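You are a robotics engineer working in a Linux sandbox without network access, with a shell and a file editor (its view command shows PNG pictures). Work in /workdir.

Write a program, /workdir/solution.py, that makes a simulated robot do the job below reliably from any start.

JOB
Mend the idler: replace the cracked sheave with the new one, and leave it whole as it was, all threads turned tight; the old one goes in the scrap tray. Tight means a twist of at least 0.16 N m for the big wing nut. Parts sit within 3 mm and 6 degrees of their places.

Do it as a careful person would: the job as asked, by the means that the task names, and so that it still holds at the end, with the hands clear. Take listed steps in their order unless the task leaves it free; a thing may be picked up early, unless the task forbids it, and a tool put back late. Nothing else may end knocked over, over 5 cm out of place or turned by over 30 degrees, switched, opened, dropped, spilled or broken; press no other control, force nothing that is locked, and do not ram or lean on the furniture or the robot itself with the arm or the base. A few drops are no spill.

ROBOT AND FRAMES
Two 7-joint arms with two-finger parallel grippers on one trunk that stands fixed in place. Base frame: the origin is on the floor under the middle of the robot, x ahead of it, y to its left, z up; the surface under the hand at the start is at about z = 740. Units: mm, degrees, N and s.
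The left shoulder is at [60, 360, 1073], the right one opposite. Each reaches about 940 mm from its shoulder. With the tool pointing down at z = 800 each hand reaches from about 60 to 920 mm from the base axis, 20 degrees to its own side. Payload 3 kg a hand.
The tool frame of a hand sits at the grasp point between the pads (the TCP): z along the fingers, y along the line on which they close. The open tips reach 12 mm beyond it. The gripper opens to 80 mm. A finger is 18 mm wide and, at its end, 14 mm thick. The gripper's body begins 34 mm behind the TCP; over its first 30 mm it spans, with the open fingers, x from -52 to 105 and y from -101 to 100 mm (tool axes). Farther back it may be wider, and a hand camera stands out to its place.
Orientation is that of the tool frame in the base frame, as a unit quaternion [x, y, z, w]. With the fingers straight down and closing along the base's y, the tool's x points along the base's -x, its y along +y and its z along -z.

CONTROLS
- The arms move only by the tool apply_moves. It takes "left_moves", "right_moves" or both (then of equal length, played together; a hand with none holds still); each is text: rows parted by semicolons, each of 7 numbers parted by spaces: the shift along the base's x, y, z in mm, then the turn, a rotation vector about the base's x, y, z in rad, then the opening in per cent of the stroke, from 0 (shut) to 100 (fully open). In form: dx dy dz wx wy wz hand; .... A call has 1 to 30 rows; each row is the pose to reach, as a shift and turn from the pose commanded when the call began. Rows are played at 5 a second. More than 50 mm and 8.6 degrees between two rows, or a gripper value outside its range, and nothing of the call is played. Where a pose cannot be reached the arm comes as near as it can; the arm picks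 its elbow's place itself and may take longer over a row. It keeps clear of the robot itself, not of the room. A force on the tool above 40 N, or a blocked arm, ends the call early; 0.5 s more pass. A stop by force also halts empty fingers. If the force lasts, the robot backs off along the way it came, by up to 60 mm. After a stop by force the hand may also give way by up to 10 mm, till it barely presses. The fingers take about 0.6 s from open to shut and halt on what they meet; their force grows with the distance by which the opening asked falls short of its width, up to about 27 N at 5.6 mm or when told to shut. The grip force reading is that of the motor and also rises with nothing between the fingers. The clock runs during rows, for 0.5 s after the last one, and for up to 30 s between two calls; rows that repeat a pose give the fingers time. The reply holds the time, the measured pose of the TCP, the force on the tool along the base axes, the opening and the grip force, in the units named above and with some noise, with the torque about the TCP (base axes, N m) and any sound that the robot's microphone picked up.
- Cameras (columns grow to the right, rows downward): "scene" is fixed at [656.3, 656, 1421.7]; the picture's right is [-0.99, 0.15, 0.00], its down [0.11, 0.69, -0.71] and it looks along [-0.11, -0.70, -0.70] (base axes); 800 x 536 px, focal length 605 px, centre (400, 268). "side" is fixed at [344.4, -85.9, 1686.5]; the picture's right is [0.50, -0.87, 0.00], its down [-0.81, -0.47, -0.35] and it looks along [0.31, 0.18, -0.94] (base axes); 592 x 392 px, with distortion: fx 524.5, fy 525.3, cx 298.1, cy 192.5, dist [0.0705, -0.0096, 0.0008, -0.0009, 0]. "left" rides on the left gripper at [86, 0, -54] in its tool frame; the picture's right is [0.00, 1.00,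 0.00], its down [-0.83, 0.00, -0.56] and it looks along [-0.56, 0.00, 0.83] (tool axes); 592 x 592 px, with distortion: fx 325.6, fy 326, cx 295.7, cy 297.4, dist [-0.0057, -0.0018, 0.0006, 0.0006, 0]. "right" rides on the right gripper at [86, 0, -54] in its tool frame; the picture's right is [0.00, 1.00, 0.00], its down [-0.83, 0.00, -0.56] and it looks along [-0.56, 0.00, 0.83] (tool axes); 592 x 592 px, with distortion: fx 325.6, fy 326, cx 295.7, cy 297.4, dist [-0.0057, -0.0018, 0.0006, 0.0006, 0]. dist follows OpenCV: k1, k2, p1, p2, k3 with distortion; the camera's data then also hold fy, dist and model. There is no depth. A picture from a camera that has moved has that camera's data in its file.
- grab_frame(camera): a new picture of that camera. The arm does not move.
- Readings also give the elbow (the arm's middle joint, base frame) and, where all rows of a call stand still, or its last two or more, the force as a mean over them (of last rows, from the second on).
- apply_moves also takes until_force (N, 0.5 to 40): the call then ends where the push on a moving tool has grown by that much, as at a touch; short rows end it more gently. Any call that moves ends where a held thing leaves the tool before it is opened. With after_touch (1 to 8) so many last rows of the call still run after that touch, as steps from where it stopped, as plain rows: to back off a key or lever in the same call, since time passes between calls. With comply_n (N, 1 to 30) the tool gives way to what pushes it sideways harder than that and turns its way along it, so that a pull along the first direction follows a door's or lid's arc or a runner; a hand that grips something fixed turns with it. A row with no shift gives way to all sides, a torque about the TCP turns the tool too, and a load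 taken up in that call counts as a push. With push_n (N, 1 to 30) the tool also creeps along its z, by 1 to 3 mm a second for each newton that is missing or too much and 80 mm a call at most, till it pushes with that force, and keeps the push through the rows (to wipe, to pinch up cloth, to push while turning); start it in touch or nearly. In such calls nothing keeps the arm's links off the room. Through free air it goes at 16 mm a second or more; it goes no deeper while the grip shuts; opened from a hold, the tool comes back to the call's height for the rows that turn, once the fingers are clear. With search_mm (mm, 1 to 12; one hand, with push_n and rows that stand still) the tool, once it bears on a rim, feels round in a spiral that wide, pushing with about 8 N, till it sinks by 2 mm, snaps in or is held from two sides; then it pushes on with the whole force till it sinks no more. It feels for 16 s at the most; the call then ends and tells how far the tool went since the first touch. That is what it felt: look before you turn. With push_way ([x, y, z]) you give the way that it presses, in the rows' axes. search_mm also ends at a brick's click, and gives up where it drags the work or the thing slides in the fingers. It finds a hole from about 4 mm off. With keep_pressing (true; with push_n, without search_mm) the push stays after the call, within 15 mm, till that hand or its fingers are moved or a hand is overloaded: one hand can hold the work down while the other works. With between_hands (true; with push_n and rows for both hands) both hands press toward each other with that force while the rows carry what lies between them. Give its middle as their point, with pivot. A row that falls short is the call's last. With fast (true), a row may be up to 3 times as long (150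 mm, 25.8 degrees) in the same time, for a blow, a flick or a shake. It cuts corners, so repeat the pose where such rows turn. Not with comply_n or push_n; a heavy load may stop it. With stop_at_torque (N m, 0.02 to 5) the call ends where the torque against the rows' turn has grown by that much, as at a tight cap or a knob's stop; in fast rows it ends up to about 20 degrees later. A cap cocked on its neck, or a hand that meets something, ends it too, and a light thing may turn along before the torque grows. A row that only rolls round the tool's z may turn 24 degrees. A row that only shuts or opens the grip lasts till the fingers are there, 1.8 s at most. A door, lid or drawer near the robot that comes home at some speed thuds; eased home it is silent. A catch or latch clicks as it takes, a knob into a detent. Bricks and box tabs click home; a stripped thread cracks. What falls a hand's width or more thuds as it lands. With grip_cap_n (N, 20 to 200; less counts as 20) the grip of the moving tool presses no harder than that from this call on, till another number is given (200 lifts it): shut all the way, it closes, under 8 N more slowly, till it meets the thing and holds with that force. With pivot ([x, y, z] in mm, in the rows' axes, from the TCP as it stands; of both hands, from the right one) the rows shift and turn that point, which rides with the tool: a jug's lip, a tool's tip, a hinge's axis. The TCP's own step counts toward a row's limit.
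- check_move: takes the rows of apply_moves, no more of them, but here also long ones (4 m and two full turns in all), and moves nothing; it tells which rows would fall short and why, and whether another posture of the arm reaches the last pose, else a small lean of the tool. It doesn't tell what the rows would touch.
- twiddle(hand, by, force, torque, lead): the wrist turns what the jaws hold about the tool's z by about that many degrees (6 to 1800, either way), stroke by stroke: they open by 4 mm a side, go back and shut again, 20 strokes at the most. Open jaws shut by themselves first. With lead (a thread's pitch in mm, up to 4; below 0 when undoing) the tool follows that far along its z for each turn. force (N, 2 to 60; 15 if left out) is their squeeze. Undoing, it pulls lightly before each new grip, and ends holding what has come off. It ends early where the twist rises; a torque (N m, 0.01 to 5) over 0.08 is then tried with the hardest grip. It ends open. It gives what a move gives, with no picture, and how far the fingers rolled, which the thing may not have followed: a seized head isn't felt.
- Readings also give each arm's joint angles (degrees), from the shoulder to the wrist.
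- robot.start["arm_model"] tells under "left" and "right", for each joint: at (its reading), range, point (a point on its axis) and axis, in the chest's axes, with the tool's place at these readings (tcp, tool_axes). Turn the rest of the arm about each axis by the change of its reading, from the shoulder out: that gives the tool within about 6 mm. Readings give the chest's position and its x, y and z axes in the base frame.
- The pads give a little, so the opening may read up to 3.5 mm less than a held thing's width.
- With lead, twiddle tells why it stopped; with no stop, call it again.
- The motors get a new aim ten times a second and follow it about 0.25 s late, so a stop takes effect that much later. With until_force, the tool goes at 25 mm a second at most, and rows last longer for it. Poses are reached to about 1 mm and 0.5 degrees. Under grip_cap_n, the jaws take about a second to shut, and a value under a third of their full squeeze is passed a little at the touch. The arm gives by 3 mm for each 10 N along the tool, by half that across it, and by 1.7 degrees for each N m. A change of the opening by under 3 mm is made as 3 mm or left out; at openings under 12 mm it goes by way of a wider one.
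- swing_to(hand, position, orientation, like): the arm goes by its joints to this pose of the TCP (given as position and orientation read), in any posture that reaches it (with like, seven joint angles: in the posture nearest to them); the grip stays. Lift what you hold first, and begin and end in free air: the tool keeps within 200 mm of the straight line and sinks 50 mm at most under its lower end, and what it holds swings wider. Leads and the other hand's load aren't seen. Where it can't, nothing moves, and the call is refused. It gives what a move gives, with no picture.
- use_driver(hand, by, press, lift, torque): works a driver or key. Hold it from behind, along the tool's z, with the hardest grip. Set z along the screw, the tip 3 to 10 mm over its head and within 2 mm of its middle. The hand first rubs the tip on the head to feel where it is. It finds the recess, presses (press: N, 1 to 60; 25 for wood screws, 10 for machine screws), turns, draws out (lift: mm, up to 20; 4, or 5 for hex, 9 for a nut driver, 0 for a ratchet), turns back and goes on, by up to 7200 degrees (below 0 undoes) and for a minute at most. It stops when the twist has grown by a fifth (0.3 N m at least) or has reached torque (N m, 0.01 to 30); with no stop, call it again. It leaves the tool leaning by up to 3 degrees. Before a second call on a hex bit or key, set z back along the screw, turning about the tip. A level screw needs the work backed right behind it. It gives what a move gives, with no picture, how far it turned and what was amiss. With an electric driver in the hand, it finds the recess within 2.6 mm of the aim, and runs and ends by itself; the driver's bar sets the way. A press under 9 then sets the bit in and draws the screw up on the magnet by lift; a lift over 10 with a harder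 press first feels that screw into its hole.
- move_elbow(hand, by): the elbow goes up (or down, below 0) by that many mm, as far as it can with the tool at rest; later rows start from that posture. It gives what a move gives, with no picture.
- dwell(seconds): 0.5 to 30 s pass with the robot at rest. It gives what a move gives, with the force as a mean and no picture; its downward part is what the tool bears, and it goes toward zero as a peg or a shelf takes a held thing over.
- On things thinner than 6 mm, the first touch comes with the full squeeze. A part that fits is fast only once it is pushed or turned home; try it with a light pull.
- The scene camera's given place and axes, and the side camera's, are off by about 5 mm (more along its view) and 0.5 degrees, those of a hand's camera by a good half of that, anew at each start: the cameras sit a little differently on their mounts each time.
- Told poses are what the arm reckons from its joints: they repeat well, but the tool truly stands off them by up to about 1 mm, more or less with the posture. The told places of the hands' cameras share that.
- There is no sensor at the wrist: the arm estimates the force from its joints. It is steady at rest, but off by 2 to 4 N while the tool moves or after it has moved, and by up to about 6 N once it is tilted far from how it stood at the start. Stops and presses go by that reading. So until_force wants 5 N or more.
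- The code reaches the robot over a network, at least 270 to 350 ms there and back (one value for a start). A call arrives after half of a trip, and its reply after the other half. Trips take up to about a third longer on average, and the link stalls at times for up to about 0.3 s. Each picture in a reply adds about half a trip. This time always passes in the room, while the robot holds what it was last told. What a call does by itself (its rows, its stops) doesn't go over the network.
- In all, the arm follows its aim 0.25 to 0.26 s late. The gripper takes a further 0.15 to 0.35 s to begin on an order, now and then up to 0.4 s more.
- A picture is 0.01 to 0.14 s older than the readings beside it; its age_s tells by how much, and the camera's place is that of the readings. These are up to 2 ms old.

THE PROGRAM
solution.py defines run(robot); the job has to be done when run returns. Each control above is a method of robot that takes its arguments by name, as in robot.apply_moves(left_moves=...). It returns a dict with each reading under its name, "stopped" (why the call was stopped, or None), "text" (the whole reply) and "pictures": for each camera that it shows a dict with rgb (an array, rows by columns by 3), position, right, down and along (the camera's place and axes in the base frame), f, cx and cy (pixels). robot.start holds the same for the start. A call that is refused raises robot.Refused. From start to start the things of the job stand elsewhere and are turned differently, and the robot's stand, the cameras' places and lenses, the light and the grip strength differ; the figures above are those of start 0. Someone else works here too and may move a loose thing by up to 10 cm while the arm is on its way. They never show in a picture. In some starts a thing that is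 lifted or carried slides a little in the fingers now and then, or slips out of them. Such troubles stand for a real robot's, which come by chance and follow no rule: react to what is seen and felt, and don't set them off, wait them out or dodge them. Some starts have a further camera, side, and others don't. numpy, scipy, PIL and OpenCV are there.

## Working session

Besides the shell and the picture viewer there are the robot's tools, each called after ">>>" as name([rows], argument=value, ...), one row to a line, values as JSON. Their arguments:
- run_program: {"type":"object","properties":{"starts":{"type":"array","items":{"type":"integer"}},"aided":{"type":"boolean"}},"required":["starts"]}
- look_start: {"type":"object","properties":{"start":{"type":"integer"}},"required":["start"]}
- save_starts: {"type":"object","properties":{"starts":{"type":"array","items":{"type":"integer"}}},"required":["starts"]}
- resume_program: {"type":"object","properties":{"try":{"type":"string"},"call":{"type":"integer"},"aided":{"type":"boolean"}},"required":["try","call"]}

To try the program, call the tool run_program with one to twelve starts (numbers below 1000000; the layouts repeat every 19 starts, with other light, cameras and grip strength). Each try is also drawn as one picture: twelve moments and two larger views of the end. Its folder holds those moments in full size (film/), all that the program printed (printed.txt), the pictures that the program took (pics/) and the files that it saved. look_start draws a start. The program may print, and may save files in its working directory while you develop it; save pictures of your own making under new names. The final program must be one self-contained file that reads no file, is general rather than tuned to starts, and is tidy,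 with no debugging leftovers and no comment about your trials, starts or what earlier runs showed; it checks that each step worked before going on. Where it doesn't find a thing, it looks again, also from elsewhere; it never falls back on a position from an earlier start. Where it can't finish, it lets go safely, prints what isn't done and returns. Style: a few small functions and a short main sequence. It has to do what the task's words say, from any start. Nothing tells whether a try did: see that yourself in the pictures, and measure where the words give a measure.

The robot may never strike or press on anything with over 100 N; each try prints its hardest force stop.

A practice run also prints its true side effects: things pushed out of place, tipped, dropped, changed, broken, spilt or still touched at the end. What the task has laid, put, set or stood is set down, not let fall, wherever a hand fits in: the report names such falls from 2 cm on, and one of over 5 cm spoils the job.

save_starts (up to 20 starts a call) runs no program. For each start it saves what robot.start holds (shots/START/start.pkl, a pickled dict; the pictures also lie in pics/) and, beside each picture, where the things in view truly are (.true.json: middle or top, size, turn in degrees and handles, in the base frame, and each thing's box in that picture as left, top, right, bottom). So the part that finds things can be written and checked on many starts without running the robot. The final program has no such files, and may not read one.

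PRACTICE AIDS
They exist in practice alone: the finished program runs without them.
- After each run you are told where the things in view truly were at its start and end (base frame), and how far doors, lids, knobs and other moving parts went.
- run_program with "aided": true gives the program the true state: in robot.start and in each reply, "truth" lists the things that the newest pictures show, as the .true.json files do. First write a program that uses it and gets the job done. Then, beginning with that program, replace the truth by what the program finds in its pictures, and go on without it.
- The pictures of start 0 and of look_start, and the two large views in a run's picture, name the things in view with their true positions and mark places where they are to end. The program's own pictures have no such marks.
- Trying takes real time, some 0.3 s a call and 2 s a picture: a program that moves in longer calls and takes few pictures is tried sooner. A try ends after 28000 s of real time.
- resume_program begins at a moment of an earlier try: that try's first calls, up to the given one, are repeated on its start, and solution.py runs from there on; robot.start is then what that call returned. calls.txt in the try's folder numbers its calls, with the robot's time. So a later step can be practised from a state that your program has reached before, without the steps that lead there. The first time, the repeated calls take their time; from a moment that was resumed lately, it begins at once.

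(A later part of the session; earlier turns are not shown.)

```bash
cd /workdir; ls; wc -l dev/*.py solution.py; cat dev/p1_vision.py
```

```text
base.py
dev
pics
runs
sheet.py
shots
solution.py
start0
v
     8 dev/build.py
    24 dev/col.py
    20 dev/dbg.py
    54 dev/dims.py
    43 dev/dims2.py
    17 dev/draw.py
     9 dev/load.py
   347 dev/p1_vision.py
   130 dev/p2_motion.py
   222 dev/p3_bench.py
   351 dev/p4_task.py
    33 dev/rv.py
    18 dev/t1.py
    20 dev/t10.py
    45 dev/t2.py
    20 dev/t3.py
    18 dev/t4.py
    29 dev/t5.py
    15 dev/t6.py
    12 dev/t7.py
    19 dev/t8.py
    16 dev/t9.py
   144 dev/vis.py
    15 dev/x1.py
  1070 solution.py
  2699 total
"""Mend the idler: strip the stud, scrap the cracked sheave, rebuild it with the new one.

Lengths are in mm and angles in degrees. A pose is a 4 x 4 matrix. A hand's pose has its origin at
the TCP, z up the fingers, y along their closing line and x away from the camera.
"""
from dataclasses import dataclass

import cv2
import numpy as np
from numpy.linalg import inv, norm
from scipy.spatial.transform import Rotation

TABLE = 740.0
CELL = 2.0
GRID = np.stack(np.meshgrid(np.arange(360, 1060, CELL), np.arange(-600, 640, CELL), indexing='ij'), -1)


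class Setback(Exception):
    """A step went wrong in a way that another attempt can mend."""


class Stuck(Exception):
    """The job cannot go on."""


# ---------------------------------------------------------------- geometry

def frame(place=(0, 0, 0), yaw=0.0, pitch=0.0, roll=0.0):
    pose = np.eye(4)
    pose[:3, :3] = Rotation.from_euler('ZYX', [yaw, pitch, roll], degrees=True).as_matrix()
    pose[:3, 3] = place
    return pose


def nudge(change):
    """The pose of a shift followed by a rotation vector."""
    pose = frame(change[:3])
    pose[:3, :3] = Rotation.from_rotvec(change[3:], degrees=True).as_matrix()
    return pose


def up(height):
    return frame((0, 0, height))


def apply(pose, points):
    return np.asarray(points) @ pose[:3, :3].T + pose[:3, 3]


def yaw_of(pose):
    return np.degrees(np.arctan2(-pose[0, 1], pose[1, 1]))


def tilt_of(pose):
    return np.degrees(np.arccos(np.clip(pose[2, 2], -1, 1)))


def wrap(angle, period=360):
    return (angle + period / 2) % period - period / 2


# ---------------------------------------------------------------- the parts and their edges

def circle(radius, x=0.0):
    angle = np.linspace(0, 2 * np.pi, int(16 + 3 * radius), endpoint=False)
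    return np.c_[x + radius * np.cos(angle), radius * np.sin(angle)]


def polygon(corners, step):
    corners = np.array(corners, float)
    return np.vstack([np.linspace(a, b, int(norm(b - a) / step) + 1, endpoint=False)
                      for a, b in zip(corners, np.roll(corners, -1, 0))])


def oblong(back, front, half, step):
    return polygon([(back, -half), (front, -half), (front, half), (back, half)], step)


def rim(outline, height, sense=1, wall=True):
    """Edge elements round a level face: each a point, its tangent and its two faces' normals."""
    after = np.roll(outline, -1, 0)
    along = (after - outline) / norm(after - outline, axis=1)[:, None]
    zero = np.zeros(len(outline))
    face = np.c_[zero, zero, zero + sense]
    side = np.c_[along[:, 1], -along[:, 0], zero] * wall
    return np.stack([np.c_[(outline + after) / 2, zero + height], np.c_[along, zero], face, side], 1)


def prism(outline, height, bevel=0.0, holes=()):
    """The rims of an upright body and of its holes, and the lines that run up its wall."""
    edges = [rim(outline, height - bevel), rim(outline, bevel, -1)]
    for hole in holes:
        edges += [rim(hole, height - 0.3, 1, False), rim(hole, 0.3, -1, False)]
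    side, upward = edges[0][:, 3], edges[0][:, 2]
    for z in np.linspace(0, height, int(height / 2.5) + 3)[1:-1]:
        edges.append(np.stack([np.c_[outline, np.full(len(side), z)], upward, side, np.roll(side, 1, 0)], 1))
    return np.vstack(edges)


def moved(edges, pose):
    result = edges @ pose[:3, :3].T
    result[:, 0] += pose[:3, 3]
    return result


def facing(edges):
    """Which edges show from the origin: sharp ones with a face toward it, smooth ones on the skyline."""
    away = (edges[:, 2:] * edges[:, :1]).sum(2)
    smooth = (edges[:, 2] * edges[:, 3]).sum(1) > 0.9
    return (away.min(1) < 0) & ~(smooth & (away.max(1) < 0))


@dataclass(eq=False)
class Part:
    """A part's own frame stands on its underside, with z along the bore that takes the stud."""
    name: str
    edges: np.ndarray
    middle: tuple        # the middle of its body
    size: float          # about how wide it looks
    colour: tuple        # log red and log blue against the table's green, and the spread of each
    period: int          # the turn after which it looks the same; 0 if it is round
    rests: tuple = (0,)  # the rolls at which it can lie on a level top
    seat: float = 0.0    # the height of its underside above the table when it is fitted
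    grip: float = 0.0    # the TCP's height above its underside when it is held
    width: float = 0.0   # across the jaws

    def points(self, pose):
        return apply(pose, self.edges[:, 0])

    def lying(self, place, attitude):
        """Its pose in an attitude, resting on a level top with its middle over a place."""
        turned = attitude @ frame(np.negative(self.middle))
        return frame(place) @ up(-min(self.points(turned)[:, 2].min(), turned[2, 3])) @ turned

    def attitudes(self, leaning=False):
        """Enough ways of lying, or of leaning on something, to try when looking for it."""
        for pitch, roll in LEANS if leaning else [(0, roll) for roll in self.rests]:
            period = self.period if pitch == roll == 0 else 360 if self.period else 180
            for yaw in np.arange(0, period or 1, 5 if self.size > 30 and not leaning else 12):
                yield frame(yaw=yaw, pitch=pitch, roll=roll)


LEANS = (0, 0), (0, 30), (0, -30), (0, 60), (0, -60), (25, 0), (-25, 0)
GREY = (0.12, 0.15, 0.06, 0.07)
WING = moved(prism(polygon([(9.5, 3.2), (16.3, 5.6), (22.7, 14.9), (19.3, 22.3), (11, 19.7), (7.7, 11)], 2), 3.7),
             frame((0, 1.85, 0), roll=90))
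WHEEL = prism(circle(27), 17.6, 0.65, [circle(6.2)])

FOOT = Part('idler', np.vstack([rim(oblong(-52.6, 96.5, 39.7, 3), 17.6), rim(circle(3.1), 76.2, 1, False),
                                rim(circle(2.6, 50), 66.2, 1, False)]), (22, 0, 18), 100, GREY, 360)
TRAY = Part('scrap tray', rim(oblong(-65, 65, 55, 4), 30), (0, 0, 20), 110, (0.72, 0.05, 0.2, 0.1), 180)
OLD = Part('cracked sheave', WHEEL, (0, 0, 9), 54, (0.31, -0.31, 0.08, 0.07), 0, (0, 90), 24, 21, 53)
NEW = Part('new sheave', WHEEL, (0, 0, 9), 54, GREY, 0, (0, 90), 24, 21, 53)
SPACER = Part('spacer', prism(circle(11), 9.6, 0.3, [circle(6.3)]), (0, 0, 5), 22, GREY, 0, (0, 90), 42, 14, 21.5)
GUARD = Part('cable guard', prism(oblong(-16, 66, 15, 2), 8, 0.35, [circle(6.5), circle(4.6, 50)]),
             (25, 0, 4), 40, (0.28, -0.8, 0.13, 0.2), 360, (0, 90), 52, 13, 29.5)
NUT = Part('wing nut', np.vstack([prism(circle(9), 11.1, 0.7, [circle(4.6)]), WING, moved(WING, frame(yaw=180))]),
           (0, 0, 11), 24, GREY, 180, (0, 122, 90), 60, 14.5, 17.5)


def assembly(parts):
    """The edges of the foot with these parts fitted."""
    return np.vstack([FOOT.edges] + [moved(part.edges, up(part.seat)) for part in parts])


# ---------------------------------------------------------------- pictures

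def sample(image, uv):
    return cv2.remap(image, uv.astype(np.float32), None, cv2.INTER_CUBIC, borderMode=cv2.BORDER_REPLICATE)


def blur(image, sigma):
    return cv2.GaussianBlur(image.astype(np.float32), (0, 0), sigma)


class View:
    """A hand camera's picture, with the camera's corrected pose."""

    def __init__(self, picture, correction, opening):
        self.told = np.eye(4)
        self.told[:3] = np.array([picture[key] for key in ('right', 'down', 'along', 'position')]).T
        self.pose = self.told @ correction
        self.opening = opening
        self.focal, self.centre = np.array([[picture['f'], picture['fy']], [picture['cx'], picture['cy']]])
        self.distortion = picture['dist'][:4]
        self.rgb = picture['rgb']  #DBG
        smooth = blur(picture['rgb'], 0.7) + 6
        self.light = np.log(smooth[..., 1])
        tint = blur(np.log(smooth[..., ::2]) - self.light[..., None], 1.0)
        table = (tint.sum(2) < -0.17) & (tint[..., 0] < 0.05) & (tint[..., 1] > -0.4)
        self.tint = tint - np.median(tint[table] if table.any() else tint.reshape(-1, 2), axis=0)
        root = np.sqrt(smooth)
        self.tone = root / 2 - 0.3 * root.mean(2, keepdims=True)
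        down, right = np.gradient(self.tone, axis=(0, 1))
        grain = ((right + 1j * down) ** 2).sum(2)
        grain /= abs(grain) + 0.08 ** 2
        self.grain, self.coarse = (blur(grain.real, sigma) + 1j * blur(grain.imag, sigma) for sigma in (0.6, 1.5))

    def pixels(self, points):
        """Where points in the camera's frame lie in the picture."""
        xy = points[..., :2] / np.maximum(points[..., 2:], 1)
        r2 = np.minimum((xy ** 2).sum(-1, keepdims=True), 4)
        k1, k2, p1, p2 = self.distortion
        bent = xy * (1 + k1 * r2 + k2 * r2 ** 2 + 2 * (xy @ [[p2], [p1]])) + r2 * np.array([p2, p1])
        return bent * self.focal + self.centre

    def unhidden(self, uv):
        """Which pixels lie in the picture and clear of the hand's own fingers."""
        u, v = uv[..., 0], uv[..., 1]
        between = abs(u - self.centre[0]) < 1.6 * self.opening + 14
        return (abs(uv - self.centre).max(-1) < 290) & ((v < 385) | between & (v < 545))

    def plan(self, image, height):
        """An image laid out on GRID at a height above the table, and which cells the picture shows."""
        uv = self.pixels(apply(inv(self.pose), np.dstack([GRID, np.full(GRID.shape[:2], TABLE + height)])))
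        return sample(image.astype(np.float32), uv), self.unhidden(uv) & (uv[..., 1] < 385)

    def outline(self, edges):
        """Of edges in the camera's frame: which are seen, their pixels and their normals there."""
        uv = self.pixels(edges[:, 0])
        along = self.pixels(edges[:, 0] + 0.1 * edges[:, 1]) - uv
        normal = along[:, ::-1] * [1, -1] / (norm(along, axis=1)[:, None] + 1e-9)
        seen = facing(edges) & self.unhidden(uv)
        return seen, uv[seen], normal[seen]

    def score(self, edges, pose):
        """How much of a model's outline the picture bears out, from 0 to 1."""
        local = moved(edges, inv(self.pose) @ pose)
        _, uv, normal = self.outline(local)
        u, v = np.rint(uv).astype(int).T
        return ((normal @ [1, -1j]) ** 2 @ self.grain[v, u]).real / max(len(uv), 0.8 * facing(local).sum(), 1)

    def slide(self, edges, pose, reach):
        """Slide a model up to `reach` mm in its level: its best rough score, and its pose there."""
        local = moved(edges, inv(self.pose) @ pose)
        local = local[facing(local)]
        local = local[::1 + len(local) // 140]
        seen, uv, normal = self.outline(local)
        if seen.sum() < 10:
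            return 0.0, pose
        middle = local[seen, 0].mean(0)
        per_mm = self.pixels(middle + inv(self.pose)[:3, :2].T) - self.pixels(middle)
        steps = np.linspace(-reach, reach, 2 * int(reach * norm(per_mm[0]) / 2.5 + 1) + 1)
        shifts = np.stack(np.meshgrid(steps, steps), -1).reshape(-1, 2)
        at = np.clip(np.rint(uv[:, None] + shifts @ per_mm).astype(int), 0, len(self.grain) - 1)
        scores = ((normal @ [1, -1j]) ** 2 @ self.coarse[at[..., 1], at[..., 0]]).real
        return scores.max() / max(len(uv), 0.8 * len(local)), frame((*shifts[scores.argmax()], 0)) @ pose

    def trace(self, edges, reach):
        """The picture's edges within `reach` pixels of a model's: which are seen, pixels, normals, weights."""
        seen, uv, normal = self.outline(edges)
        if not seen.any():
            return seen, uv, normal, np.zeros(0)
        steps = np.arange(-reach - 1, reach + 1.01, 0.5)
        ahead, behind = (sample(self.tone, uv[:, None] + (steps + side)[:, None] * normal[:, None])
                         for side in (0.75, -0.75))
        contrast = cv2.blur(norm(ahead - behind, axis=2), (1, 3))
        left, mid, right = contrast[:, :-2], contrast[:, 1:-1], contrast[:, 2:]
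        peaks = np.where((mid >= left) & (mid > right), mid, 0)
        best = np.arange(len(uv)), np.argmax(np.sqrt(peaks) * np.exp(-0.5 * (steps[1:-1] / reach) ** 2), 1)
        fine = (right - left)[best] / np.maximum((2 * mid - left - right)[best], 1e-6) / 4
        offset = steps[1:-1][best[1]] + np.clip(fine, -0.25, 0.25)
        return seen, uv + offset[:, None] * normal, normal, peaks[best] ** 2 / (peaks[best] ** 2 + 0.15 ** 2)

    def sightings(self, part, area):
        """Middles of the patches in an area of GRID that have a part's colour and size, the clearest first."""
        colours = [thing.colour for thing in ((FOOT, OLD, GUARD) if part is FOOT else (part,))]
        like = sum(np.exp(-0.5 * (((self.tint - colour[:2]) / colour[2:]) ** 2).sum(2)) for colour in colours)
        if part is NEW:
            like *= np.clip((self.light - blur(self.light, 30)) / 0.4, 0, 1)
        if part in (NUT, SPACER):
            like = (0.3 + like) * abs(self.grain)
        height = part.middle[2]
        like, shown = self.plan(like, height)
        like, scale = like * (shown & area), part.size / CELL / 3
        response = blur(like, scale) - blur(like, 2.5 * scale)
        peaks = (response == cv2.dilate(response, np.ones((9, 9)))) & (response > 0.03)
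        return [np.r_[place, TABLE + height] for place in GRID[peaks][np.argsort(-response[peaks])]]

    def tells_apart(self, part, pose):
        """The two sheaves share a shape: whether the colour at this pose is right for the part."""
        face = apply(inv(self.pose) @ pose, rim(circle(17), 9)[:, 0])
        blue = np.median(sample(self.tint, self.pixels(face)[None])[..., 1])
        return part not in (OLD, NEW) or (blue < (OLD.colour[1] + NEW.colour[1]) / 2) == (part is OLD)

    def level_with(self, point, z):
        """The point at height z that lies on the same line of sight."""
        eye = self.pose[:3, 3]
        return eye + (point - eye) * (z - eye[2]) / (point[2] - eye[2])


def fit(views, edges, pose, play, camera_play=(0,) * 6, reaches=(6, 4, 2.5, 1.5, 1.5)):
    """Fit a model to the views' edges, given how far its pose and the camera's may be off in each freedom.

    Returns how well it matches and the pose; the views take the camera's correction.
    """
    play = np.r_[play, camera_play]
    free, x = np.flatnonzero(play), np.zeros(12)

    def placed(x):
        return [moved(edges, inv(view.pose @ nudge(x[6:])) @ pose @ nudge(x[:6])) for view in views]

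    def misfit(x):
        return np.concatenate([((view.pixels(local[seen, 0]) - uv) * normal).sum(1)
                               for view, local, (seen, uv, normal, _) in zip(views, placed(x), traces)])

    for reach in reaches:
        traces = [view.trace(local, reach) for view, local in zip(views, placed(x))]
        strength, error = np.concatenate([trace[3] for trace in traces]), misfit(x)
        slope = np.array([misfit(x + 0.01 * np.eye(12)[k]) - error for k in free]).T / 0.01
        step, prior = np.zeros(len(free)), play[free] ** -2.0
        for _ in range(6):
            weighted = slope.T * strength / (reach ** 2 + 9 * (error + slope @ step) ** 2)
            step = -np.linalg.solve(weighted @ slope + np.diag(prior), weighted @ error + prior * x[free])
        x[free] += step
    fit.last = dict(placed=list(zip(views, placed(x))), found=traces)  #DBG
    for view in views:
        view.pose = view.pose @ nudge(x[6:])
    pose = pose @ nudge(x[:6])
    return np.mean([view.score(edges, pose) for view in views]), pose


def ranked(results):
    return sorted(results, key=lambda result: -result[0]) or [(0.0, None)]


def guesses(view, part, edges, point, levels, leaning=False):
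    """The ways a part may lie where a patch of its colour was seen, the likeliest first."""
    places = [(*view.level_with(point, point[2] + level)[:2], TABLE + level) for level in levels]
    return ranked(view.slide(edges, part.lying(place, attitude), 8 + part.size / 7)
                  for attitude in part.attitudes(leaning) for place in places)


def recognise(views, part, edges, points, levels, leaning):
    """The score and the pose of a part that two views show near one of the points."""
    first, second = views
    lean = 0 if part in (FOOT, TRAY) else 8
    play = (5, 5, 5, lean, lean, 8 if part.period else 0)
    tries = ranked(guess for point in points for guess in guesses(first, part, edges, point, levels, leaning)[:4])
    results = []
    for _, pose in tries[:12]:
        _, pose = fit([first], edges, pose, play, reaches=(10, 6, 4, 2))
        middle = apply(pose, part.middle)
        shifts = [first.level_with(middle, middle[2] + rise) - middle for rise in range(-12, 13, 2)]
        _, pose = ranked(second.slide(edges, frame(shift) @ pose, 1) for shift in shifts)[0]
        results.append(fit(views, edges, pose, play))
    return ranked(result for result in results if first.tells_apart(part, result[1]))[0]
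```

```bash
cd /workdir; cat dev/p2_motion.py dev/dbg.py dev/build.py
```

```text
# ---------------------------------------------------------------- the arms

CLEAR = 862.0  # TCP height at which a carried part passes over everything
REACH = 775.0  # from the shoulder, level
HAND_TO_TOOL = frame(pitch=180)
CAMERA_IN_HAND = frame((-86, 0, 54), pitch=180 - 34.2) @ frame(yaw=90)


def turn_between(start, end):
    """The rotation vector from one hand pose to another that keeps within the wrist's range."""
    turn = Rotation.from_matrix(end[:3, :3] @ start[:3, :3].T).as_rotvec(degrees=True)
    swing = yaw_of(end) - yaw_of(start)
    return turn * (1 - 360 / norm(turn)) if abs(swing) > 90 and turn[2] * swing < 0 else turn


def path(start, end, pace, twist):
    """Poses from start to end, at most `pace` mm and `twist` degrees apart."""
    shift, turn = (end - start)[:3, 3], turn_between(start, end)
    count = int(max(norm(shift) / pace, norm(turn) / twist) + 0.999) or 1
    parts = np.arange(1, count + 1) / count
    return [frame(start[:3, 3] + part * shift) @ nudge(np.r_[0, 0, 0, part * turn]) @ frame(-start[:3, 3]) @ start
            for part in parts]


def at_height(pose, z):
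    return up(z - pose[2, 3]) @ pose


class Arm:
    def __init__(self, robot, side):
        self.robot, self.side = robot, side
        self.sign = 1 if side == 'left' else -1
        self.shoulder = np.array([60, 360 * self.sign])
        self.sweep = np.array([-90, 90]) - 20 * self.sign  # yaws for work on the stud
        self.yaws = np.array([-115, 115]) - 35 * self.sign  # yaws the wrist can take
        self.correction = np.eye(4)
        self.read(robot.start)
        self.pose, self.opening = self.measured, 80
        self.load = self.held = None  # the part being carried, and its pose in the hand

    def read(self, reply):
        self.measured = frame(reply[self.side + '_position'])
        self.measured[:3, :3] = Rotation.from_quat(reply[self.side + '_orientation']).as_matrix()
        self.measured = self.measured @ HAND_TO_TOOL
        self.width = reply[self.side + '_gripper_width']
        self.torque = reply[self.side + '_moment'][2]
        self.force = reply[self.side + '_contact_force']  #DBG

    def go(self, *stops, pace=40, twist=8, **limits):
        """Pass through hand poses and jaw openings. Returns False if one of the limits ended the move."""
        rows, pose = [], self.pose
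        for stop in stops:
            if np.isscalar(stop):
                self.opening, stop = min(stop, 80), pose
            rows += [(step, self.opening) for step in path(pose, stop, pace, twist)]
            pose = stop
        for first in range(0, len(rows), 30):
            batch = rows[first:first + 30]
            text = ';'.join(' '.join('%.5f' % value for value in (
                *(step - self.pose)[:3, 3], *np.radians(turn_between(self.pose, step)), opening / 0.8))
                for step, opening in batch)
            reply = self.robot.apply_moves(**{self.side + '_moves': text}, **limits)
            self.read(reply)
            self.pose = batch[-1][0]
            log('  go', self.side[0], 't%.0f' % reply['time_s'], show(self.pose), '->', show(self.measured), 'w', self.width, 'F', self.force, 'Mz', self.torque, limits or '', reply['stopped'] or '', *extras(reply))  #DBG
            if reply['stopped'] or 'push_n' in limits:
                self.pose = self.measured
            if self.load and self.width < 3:
                raise Setback('the %s slipped out' % self.load.name)
            if reply['stopped']:
                if 'left the tool' in reply['stopped'] or not limits:
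                    raise Setback(reply['stopped'])
                return False
        return True

    def travel(self, goal, *then, height=CLEAR):
        """Rise clear of things, cross to above the goal, and come down to it."""
        start, cruise = self.pose, max(height, min(self.pose[2, 3], goal[2, 3]))
        rise = [at_height(start, cruise)] if start[2, 3] < cruise - 3 else []
        cross = [at_height(goal, cruise)] if goal[2, 3] < cruise - 3 else []
        self.go(*rise, *cross, goal, *then)
        if norm((self.measured - self.pose)[:3, 3]) > 6:
            self.pose = self.measured
            raise Setback('the %s hand fell short' % self.side)

    def lower(self, goal, force=6):
        """Feel the way to a pose; returns how far above it the hand stopped."""
        self.go(goal, pace=4, until_force=force)
        return self.pose[2, 3] - goal[2, 3]

    def release(self, opening):
        """Open the jaws, then rise clear."""
        self.load = None
        self.go(opening, self.pose, at_height(self.pose, max(self.pose[2, 3], CLEAR)))

    def look(self):
        reply = self.robot.grab_frame(camera=self.side)
        view = View(reply['pictures'][self.side], self.correction, self.width)
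        self.pose = view.told @ inv(CAMERA_IN_HAND)
        note_picture(self, reply, view)  #DBG
        return view

    def distance(self, points):
        return norm(np.asarray(points)[..., :2] - self.shoulder, axis=-1)

    def within_reach(self, pose):
        offset = pose[:2, 3] - self.shoulder
        return frame((*(offset * min(REACH / norm(offset) - 1, 0)), 0)) @ pose

    def can_turn_to(self, yaw):
        return self.yaws[0] <= yaw <= self.yaws[1]

    def swept(self, yaw):
        """Of a yaw and its opposite, the one that lies in the sweep."""
        return self.sweep.mean() + wrap(yaw - self.sweep.mean(), 180)

    def withdraw(self):
        self.travel(frame((480, 430 * self.sign, 1040)), 80)


def intrusion(hand, opening, points):
    """How deep the worst of the points lies in the hand and its camera; below zero, the gap to them."""
    local = apply(inv(hand), points)
    local[:, 1] = abs(local[:, 1])
    half = opening / 2
    boxes = np.array([[(-9, half, -12), (9, half + 15, 99)], [(-11, half, 8), (11, half + 26, 99)],
                      [(-26, -1e3, 34), (26, 101, 200)], [(-105, -1e3, 37), (52, 30, 200)]])
    return np.minimum(local - boxes[:, :1], boxes[:, 1:] - local).min(2).max()


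import builtins, pickle, time, traceback  #DBG
np.set_printoptions(precision=2, suppress=True, linewidth=250)
_log = open('log.txt', 'w'); _truth = {}; _shots = []
def log(*a): builtins.print(*a, file=_log, flush=True)
def show(p):
    if p is None: return 'None'
    return '[%.1f %.1f %.1f y%.1f t%.1f,%.1f]' % (*p[:3, 3], yaw_of(p), *np.degrees(np.arcsin(np.clip(p[:2, 2], -1, 1)))) + ('DOWN' if p[2, 2] < 0 else '')
def extras(reply): return [l for l in reply['text'].split('\n') if not l.startswith(('left', 'right', 'chest', 'time_s', 'stopped')) and l.strip()]
_names = {'idler': 'idler foot', 'new sheave': 'sheave', 'spacer': 'idler spacer', 'cable guard': 'yellow cable guard', 'wing nut': 'big wing nut'}
def note_picture(arm, reply, view):
    _truth.update({t['name']: t for t in reply.get('truth', []) or [] if 'centre' in t})
    _shots.append(dict(side=arm.side, told=view.told, correction=arm.correction, width=arm.width, truth=dict(_truth)))
    log('  pic', len(_shots) - 1, arm.side[0], show(arm.pose))
    pickle.dump(_shots, open('shots.pkl', 'wb'))
def truth_of(part, pose):
    t = _truth.get(_names.get(part.name, part.name))
    if t is None or pose is None: return ''
    return 'err %s tyaw %s ttilt %s' % (apply(pose, {'idler': (22, 0, 38), 'scrap tray': (0, 0, 15)}.get(part.name, part.middle)) - t['centre'], t['yaw'], t['tilt'])
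import sys
final='final' in sys.argv
src=[open(f'/workdir/dev/{n}.py').read() for n in ('p1_vision','p2_motion','p3_bench','p4_task')]
if final: text=''.join(l for l in ''.join(src).splitlines(True) if '#DBG' not in l)
else: text=src[0]+open('/workdir/dev/dbg.py').read()+''.join(src[1:])
extra=[a for a in sys.argv[1:] if a.endswith('.py')]
for e in extra: text+=open(e).read()
open('/workdir/solution.py','w').write(text); compile(text,'solution.py','exec'); print(len(text.splitlines()),'lines')
```

```bash
cd /workdir; cat dev/p3_bench.py
```

```text
# ---------------------------------------------------------------- the bench

def clearance(cells):
    """For each cell of GRID, the distance to the nearest of these cells."""
    return cv2.distanceTransform(np.uint8(~cells), cv2.DIST_L2, 5) * CELL


class Bench:
    """What is known of the table: where it is bare, where the leaflet stands and where the parts are."""

    def __init__(self, robot):
        self.arms = Arm(robot, 'left'), Arm(robot, 'right')
        self.busy = None
        self.bare = np.zeros(GRID.shape[:2], bool)
        self.area = self.leaflet = None
        self.poses = {}
        self.stack = [OLD, SPACER, GUARD, NUT]  # what is on the stud
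        self.missed = None  # the part that the last grip failed to take

    @property
    def stud(self):
        return self.poses[FOOT][:3, 3]

    def middle(self, part):
        return apply(self.poses[part], part.middle)

    def edges(self, part):
        return assembly([p for p in self.stack if p not in (SPACER, NUT)]) if part is FOOT else part.edges

    def take(self, arm):
        """Make this the working arm, with the other one out of its way."""
        if self.busy not in (None, arm):
            self.busy.withdraw()
        self.busy = arm
        return arm

    def arm_for(self, *points):
        """The arm that reaches all the points best, or else the one nearest to the first."""
        arm = min(self.arms, key=lambda arm: arm.distance(points).max())
        if arm.distance(points).max() > REACH:
            arm = min(self.arms, key=lambda arm: arm.distance(points[0]))
        return self.take(arm)

    def look(self, arm):
        view = arm.look()
        tint, shown = view.plan(view.tint, 0)
        self.bare[shown] = (norm(tint, axis=2) < 0.11)[shown]
        return view

    def look_at(self, arm, point, yaw=0, aside=0, height=CLEAR):
        """A picture of a point from nearly straight above."""
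        pose = arm.within_reach(frame((*point[:2], height), yaw) @ frame((25, aside, 0)))
        while intrusion(pose, 80, self.leaflet) > -12:
            pose = frame((-5, 0, 0)) @ pose
        arm.travel(pose)
        return self.look(arm)

    def survey(self, x=560, y=230):
        """Pictures of the whole table; the first ones also map it."""
        views, bare = [], np.zeros_like(self.bare)
        for arm in sorted(self.arms, key=lambda arm: arm is not self.busy):
            self.take(arm).travel(frame((x, y * arm.sign, 1040)), 80)
            views.append(self.look(arm))
            bare |= self.bare & views[-1].plan(views[-1].light, 0)[1]
        self.bare |= bare
        if self.area is None:
            self.area = cv2.morphologyEx(np.uint8(~bare), cv2.MORPH_OPEN, np.ones((51, 101))) == 0
            back = np.array([GRID[column, k][-1] for k, column in enumerate(self.area.T)
                             if k % 5 == 0 and (column & bare[:, k]).any()])
            self.leaflet = np.array([(x + 0.45 * h, y, TABLE + h) for x, y in back[back[:, 0] > 750]
                                     for h in range(0, 290, 10)])
        return views

    def footprint(self, part):
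        """The cells of GRID under a part."""
        cells = np.int32((part.points(self.poses[part])[:, :2] - GRID[0, 0]) / CELL)
        return cv2.fillConvexPoly(np.zeros(self.bare.shape, np.uint8), cv2.convexHull(cells[:, ::-1].copy()), 1) > 0

    def clutter(self, part):
        """The cells of GRID taken by anything other than this part."""
        taken = ~self.bare & (clearance(self.footprint(part)) > 16)
        return np.any([taken] + [self.footprint(other) for other in self.poses if other is not part], axis=0)

    def obstacles(self, part):
        """Points on everything that the hand has to miss when it handles a part."""
        ground = np.dstack([GRID, TABLE + np.where(self.clutter(part), 10, -4)])[::2, ::2][self.area[::2, ::2]]
        posts = [(x + dx, dy, z) for x, top in ((0, 76), (50, 66)) for z in range(top, 18, -6)
                 for dx, dy in circle(5)[::4] if x or part not in self.stack]
        others = [other.points(pose) for other, pose in self.poses.items() if other is not part]
        return np.vstack([ground, apply(self.poses[FOOT], posts), self.leaflet, *others])

    def room(self, part):
        """For each cell of GRID, how far it is from other things and from the table's edge."""
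        return clearance(cv2.medianBlur(np.uint8(self.clutter(part) | ~self.area), 3) > 0)

    def free_spot(self, part, arms):
        """A bare place near the idler, with room for the hand, that these arms reach."""
        room, away = self.room(part), norm(GRID - self.middle(FOOT)[:2], axis=2)
        usable = (room > 45) & (away > 155) & (GRID[..., 0] < self.leaflet[:, 0].min() - 100)
        for arm in arms:
            usable &= arm.distance(GRID) < REACH - 10
        if not usable.any():
            raise Stuck('there is no free place on the table')
        return np.r_[GRID[usable][np.argmax((np.minimum(room, 75) - 0.15 * away)[usable])], TABLE]


# ---------------------------------------------------------------- finding things

SURE = {FOOT: 0.42, TRAY: 0.6, OLD: 0.55, NEW: 0.55, SPACER: 0.55, GUARD: 0.55, NUT: 0.4}  # scores in a search
AS_EXPECTED = 0.28  # the score that confirms a thing where it should be


def hints(bench, part):
    """Places to look for a part: where it was, then what overviews from several places show."""
    if part in bench.poses:
        yield bench.middle(part)
    for x, y in ((560, 230), (640, 130), (500, 330)):
        seen = ranked(guesses(view, part, bench.edges(part), point, (0,))[0]
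                      for view in bench.survey(x, y) for point in view.sightings(part, bench.area)[:6])
        tried = []
        for score, pose in seen:
            if score > 0 and len(tried) < 3 and all(norm(apply(pose, part.middle) - old) > 40 for old in tried):
                tried.append(apply(pose, part.middle))
                log('  hint', part.name, '%.2f' % score, show(pose))  #DBG
                yield tried[-1]


def find(bench, part, *goal):
    """Find a part by two close pictures, taken by the arm that suits it and its goal. Returns the pictures."""
    searches = {FOOT: [((-5, 0, 5), False)], TRAY: [((0,), False)]}.get(part, [((0, 16), False), ((0, 17, 42, 58), True)])
    for hint in hints(bench, part):
        arm = bench.arm_for(hint, *goal)
        views = [bench.look_at(arm, hint, aside=side, height=890) for side in (-40, 40)]
        near = bench.area & (norm(GRID - hint[:2], axis=2) < 130)
        points = [hint] + views[0].sightings(part, near)[:1 if part.size > 60 else 3 if part.size > 30 else 6]
        for levels, leaning in searches:
            score, pose = recognise(views, part, bench.edges(part), points, levels, leaning)
            log('find', part.name, '%.2f' % score, show(pose), truth_of(part, pose), 'leaning' * leaning)  #DBG
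            if score > SURE[part]:
                flat = tilt_of(pose) < 6 and abs(pose[2, 3] - TABLE) < 2.5
                bench.poses[part] = frame((*pose[:2, 3], TABLE), yaw_of(pose)) if flat else pose
                return views
    raise Stuck('the %s cannot be found' % part.name)


def place_idler(bench, views, **camera):
    """Measure the foot, which stands flat on the table, and with it all that is fitted."""
    start = frame((*bench.stud[:2], TABLE), yaw_of(bench.poses[FOOT]))
    score, pose = fit(views, bench.edges(FOOT), start, (3, 3, 0, 0, 0, 3), **camera)
    log('idler', '%.2f' % score, show(pose), truth_of(FOOT, pose))  #DBG
    if score < AS_EXPECTED:
        raise Setback('the idler is not where it was')
    for part in bench.stack:
        if part in bench.poses:
            bench.poses[part] = pose @ inv(bench.poses[FOOT]) @ bench.poses[part]
    bench.poses[FOOT] = pose


def calibrate(bench, arm):
    """Learn how the arm's camera truly sits by viewing the idler from all round."""
    views = [bench.look_at(bench.take(arm), bench.stud, height=900)]
    near = bench.area & (norm(GRID - bench.stud[:2], axis=2) < 130)
    edges, points = bench.edges(FOOT), [bench.middle(FOOT)] + views[0].sightings(FOOT, near)[:1]
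    tries = ranked(guess for point in points for guess in guesses(views[0], FOOT, edges, point, (-5, 0, 5)))[:8]
    score, pose = ranked(fit(views, edges, pose, (5, 5, 5, 0, 0, 5), reaches=(10, 6, 4, 2)) for _, pose in tries)[0]
    log('calibrate', arm.side, '%.2f' % score, show(pose))  #DBG
    if score < SURE[FOOT]:
        find(bench, FOOT)
        raise Setback('the idler is not where it was')
    bench.poses[FOOT] = pose
    for yaw in (None, 70, -50, -110):
        if yaw is not None:
            views.append(bench.look_at(arm, bench.stud, yaw * arm.sign))
        place_idler(bench, views, camera_play=(2.5, 2.5, 5, 0.2, 0.2, 0.2), reaches=(14, 9, 6, 4, 2.5, 1.5, 1.5))
        arm.correction = inv(views[0].told) @ views[0].pose
    log('correction', arm.side, arm.correction[:3, 3], Rotation.from_matrix(arm.correction[:3, :3]).as_rotvec(degrees=True))  #DBG
    return True


def on_stud(bench, views, part):
    """The score and the pose of a part on the stud, at whatever height."""
    play, results = (0.5, 0.5, 1, 2, 2, 5 if part.period else 0), []
    for z in np.arange(part.seat, 70, 2):
        poses = [bench.poses[FOOT] @ frame((0, 0, z), yaw) for yaw in range(0, part.period or 1, 6)]
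        pose = max(poses, key=lambda pose: sum(view.slide(part.edges, pose, 0.5)[0] for view in views))
        score, pose = fit(views, part.edges, pose, play, reaches=(4, 2.5, 1.5))
        results.append((score if z == part.seat or part is NUT else score - 0.2, pose))
    return ranked(results)[0]


def locate(bench, part, *goal):
    """Find a part, on the stud or loose, and make the arm that suits it the working one."""
    if part in bench.stack or part in bench.poses and norm((bench.middle(part) - bench.stud)[:2]) < 60:
        views = find(bench, FOOT, *goal)
        place_idler(bench, views)
        score, pose = on_stud(bench, views, part)
        log('on stud', part.name, '%.2f' % score, show(inv(bench.poses[FOOT]) @ pose))  #DBG
        if score > AS_EXPECTED:
            bench.poses[part] = pose
            bench.stack += [] if part in bench.stack else [part]
            return
        bench.poses.setdefault(part, pose)
        bench.stack = [other for other in bench.stack if other is not part]
    find(bench, part, *goal)


def check_load(arm, view):
    """Measure anew how the carried part lies in the hand, as it may have slid."""
    part, spin = arm.load, 3 if arm.load.period else 0
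    score, pose = fit([view], part.edges, arm.pose @ arm.held, (1, 0.5, 0.3, 0.7, 0.7, spin))
    slid = ranked(view.slide(part.edges, arm.pose @ frame((0, 0, z), pitch=pitch) @ arm.held, 6)
                  for z in range(-10, 5, 2) for pitch in range(-30, 31, 10))[:4]
    other = ranked(fit([view], part.edges, guess, (3, 3, 3, 6, 6, spin)) for _, guess in slid)[0]
    log('in hand', part.name, '%.2f' % score, show(inv(arm.pose) @ pose), '| free %.2f' % other[0], show(inv(arm.pose) @ other[1]), '| was', show(arm.held), truth_of(part, pose))  #DBG
    if other[0] > score + 0.05:
        score, pose = other
    if score > AS_EXPECTED:
        arm.held = inv(arm.pose) @ pose
    if score <= AS_EXPECTED or tilt_of(arm.held) > 12:
        raise Setback('the %s has turned in the fingers' % part.name)
```

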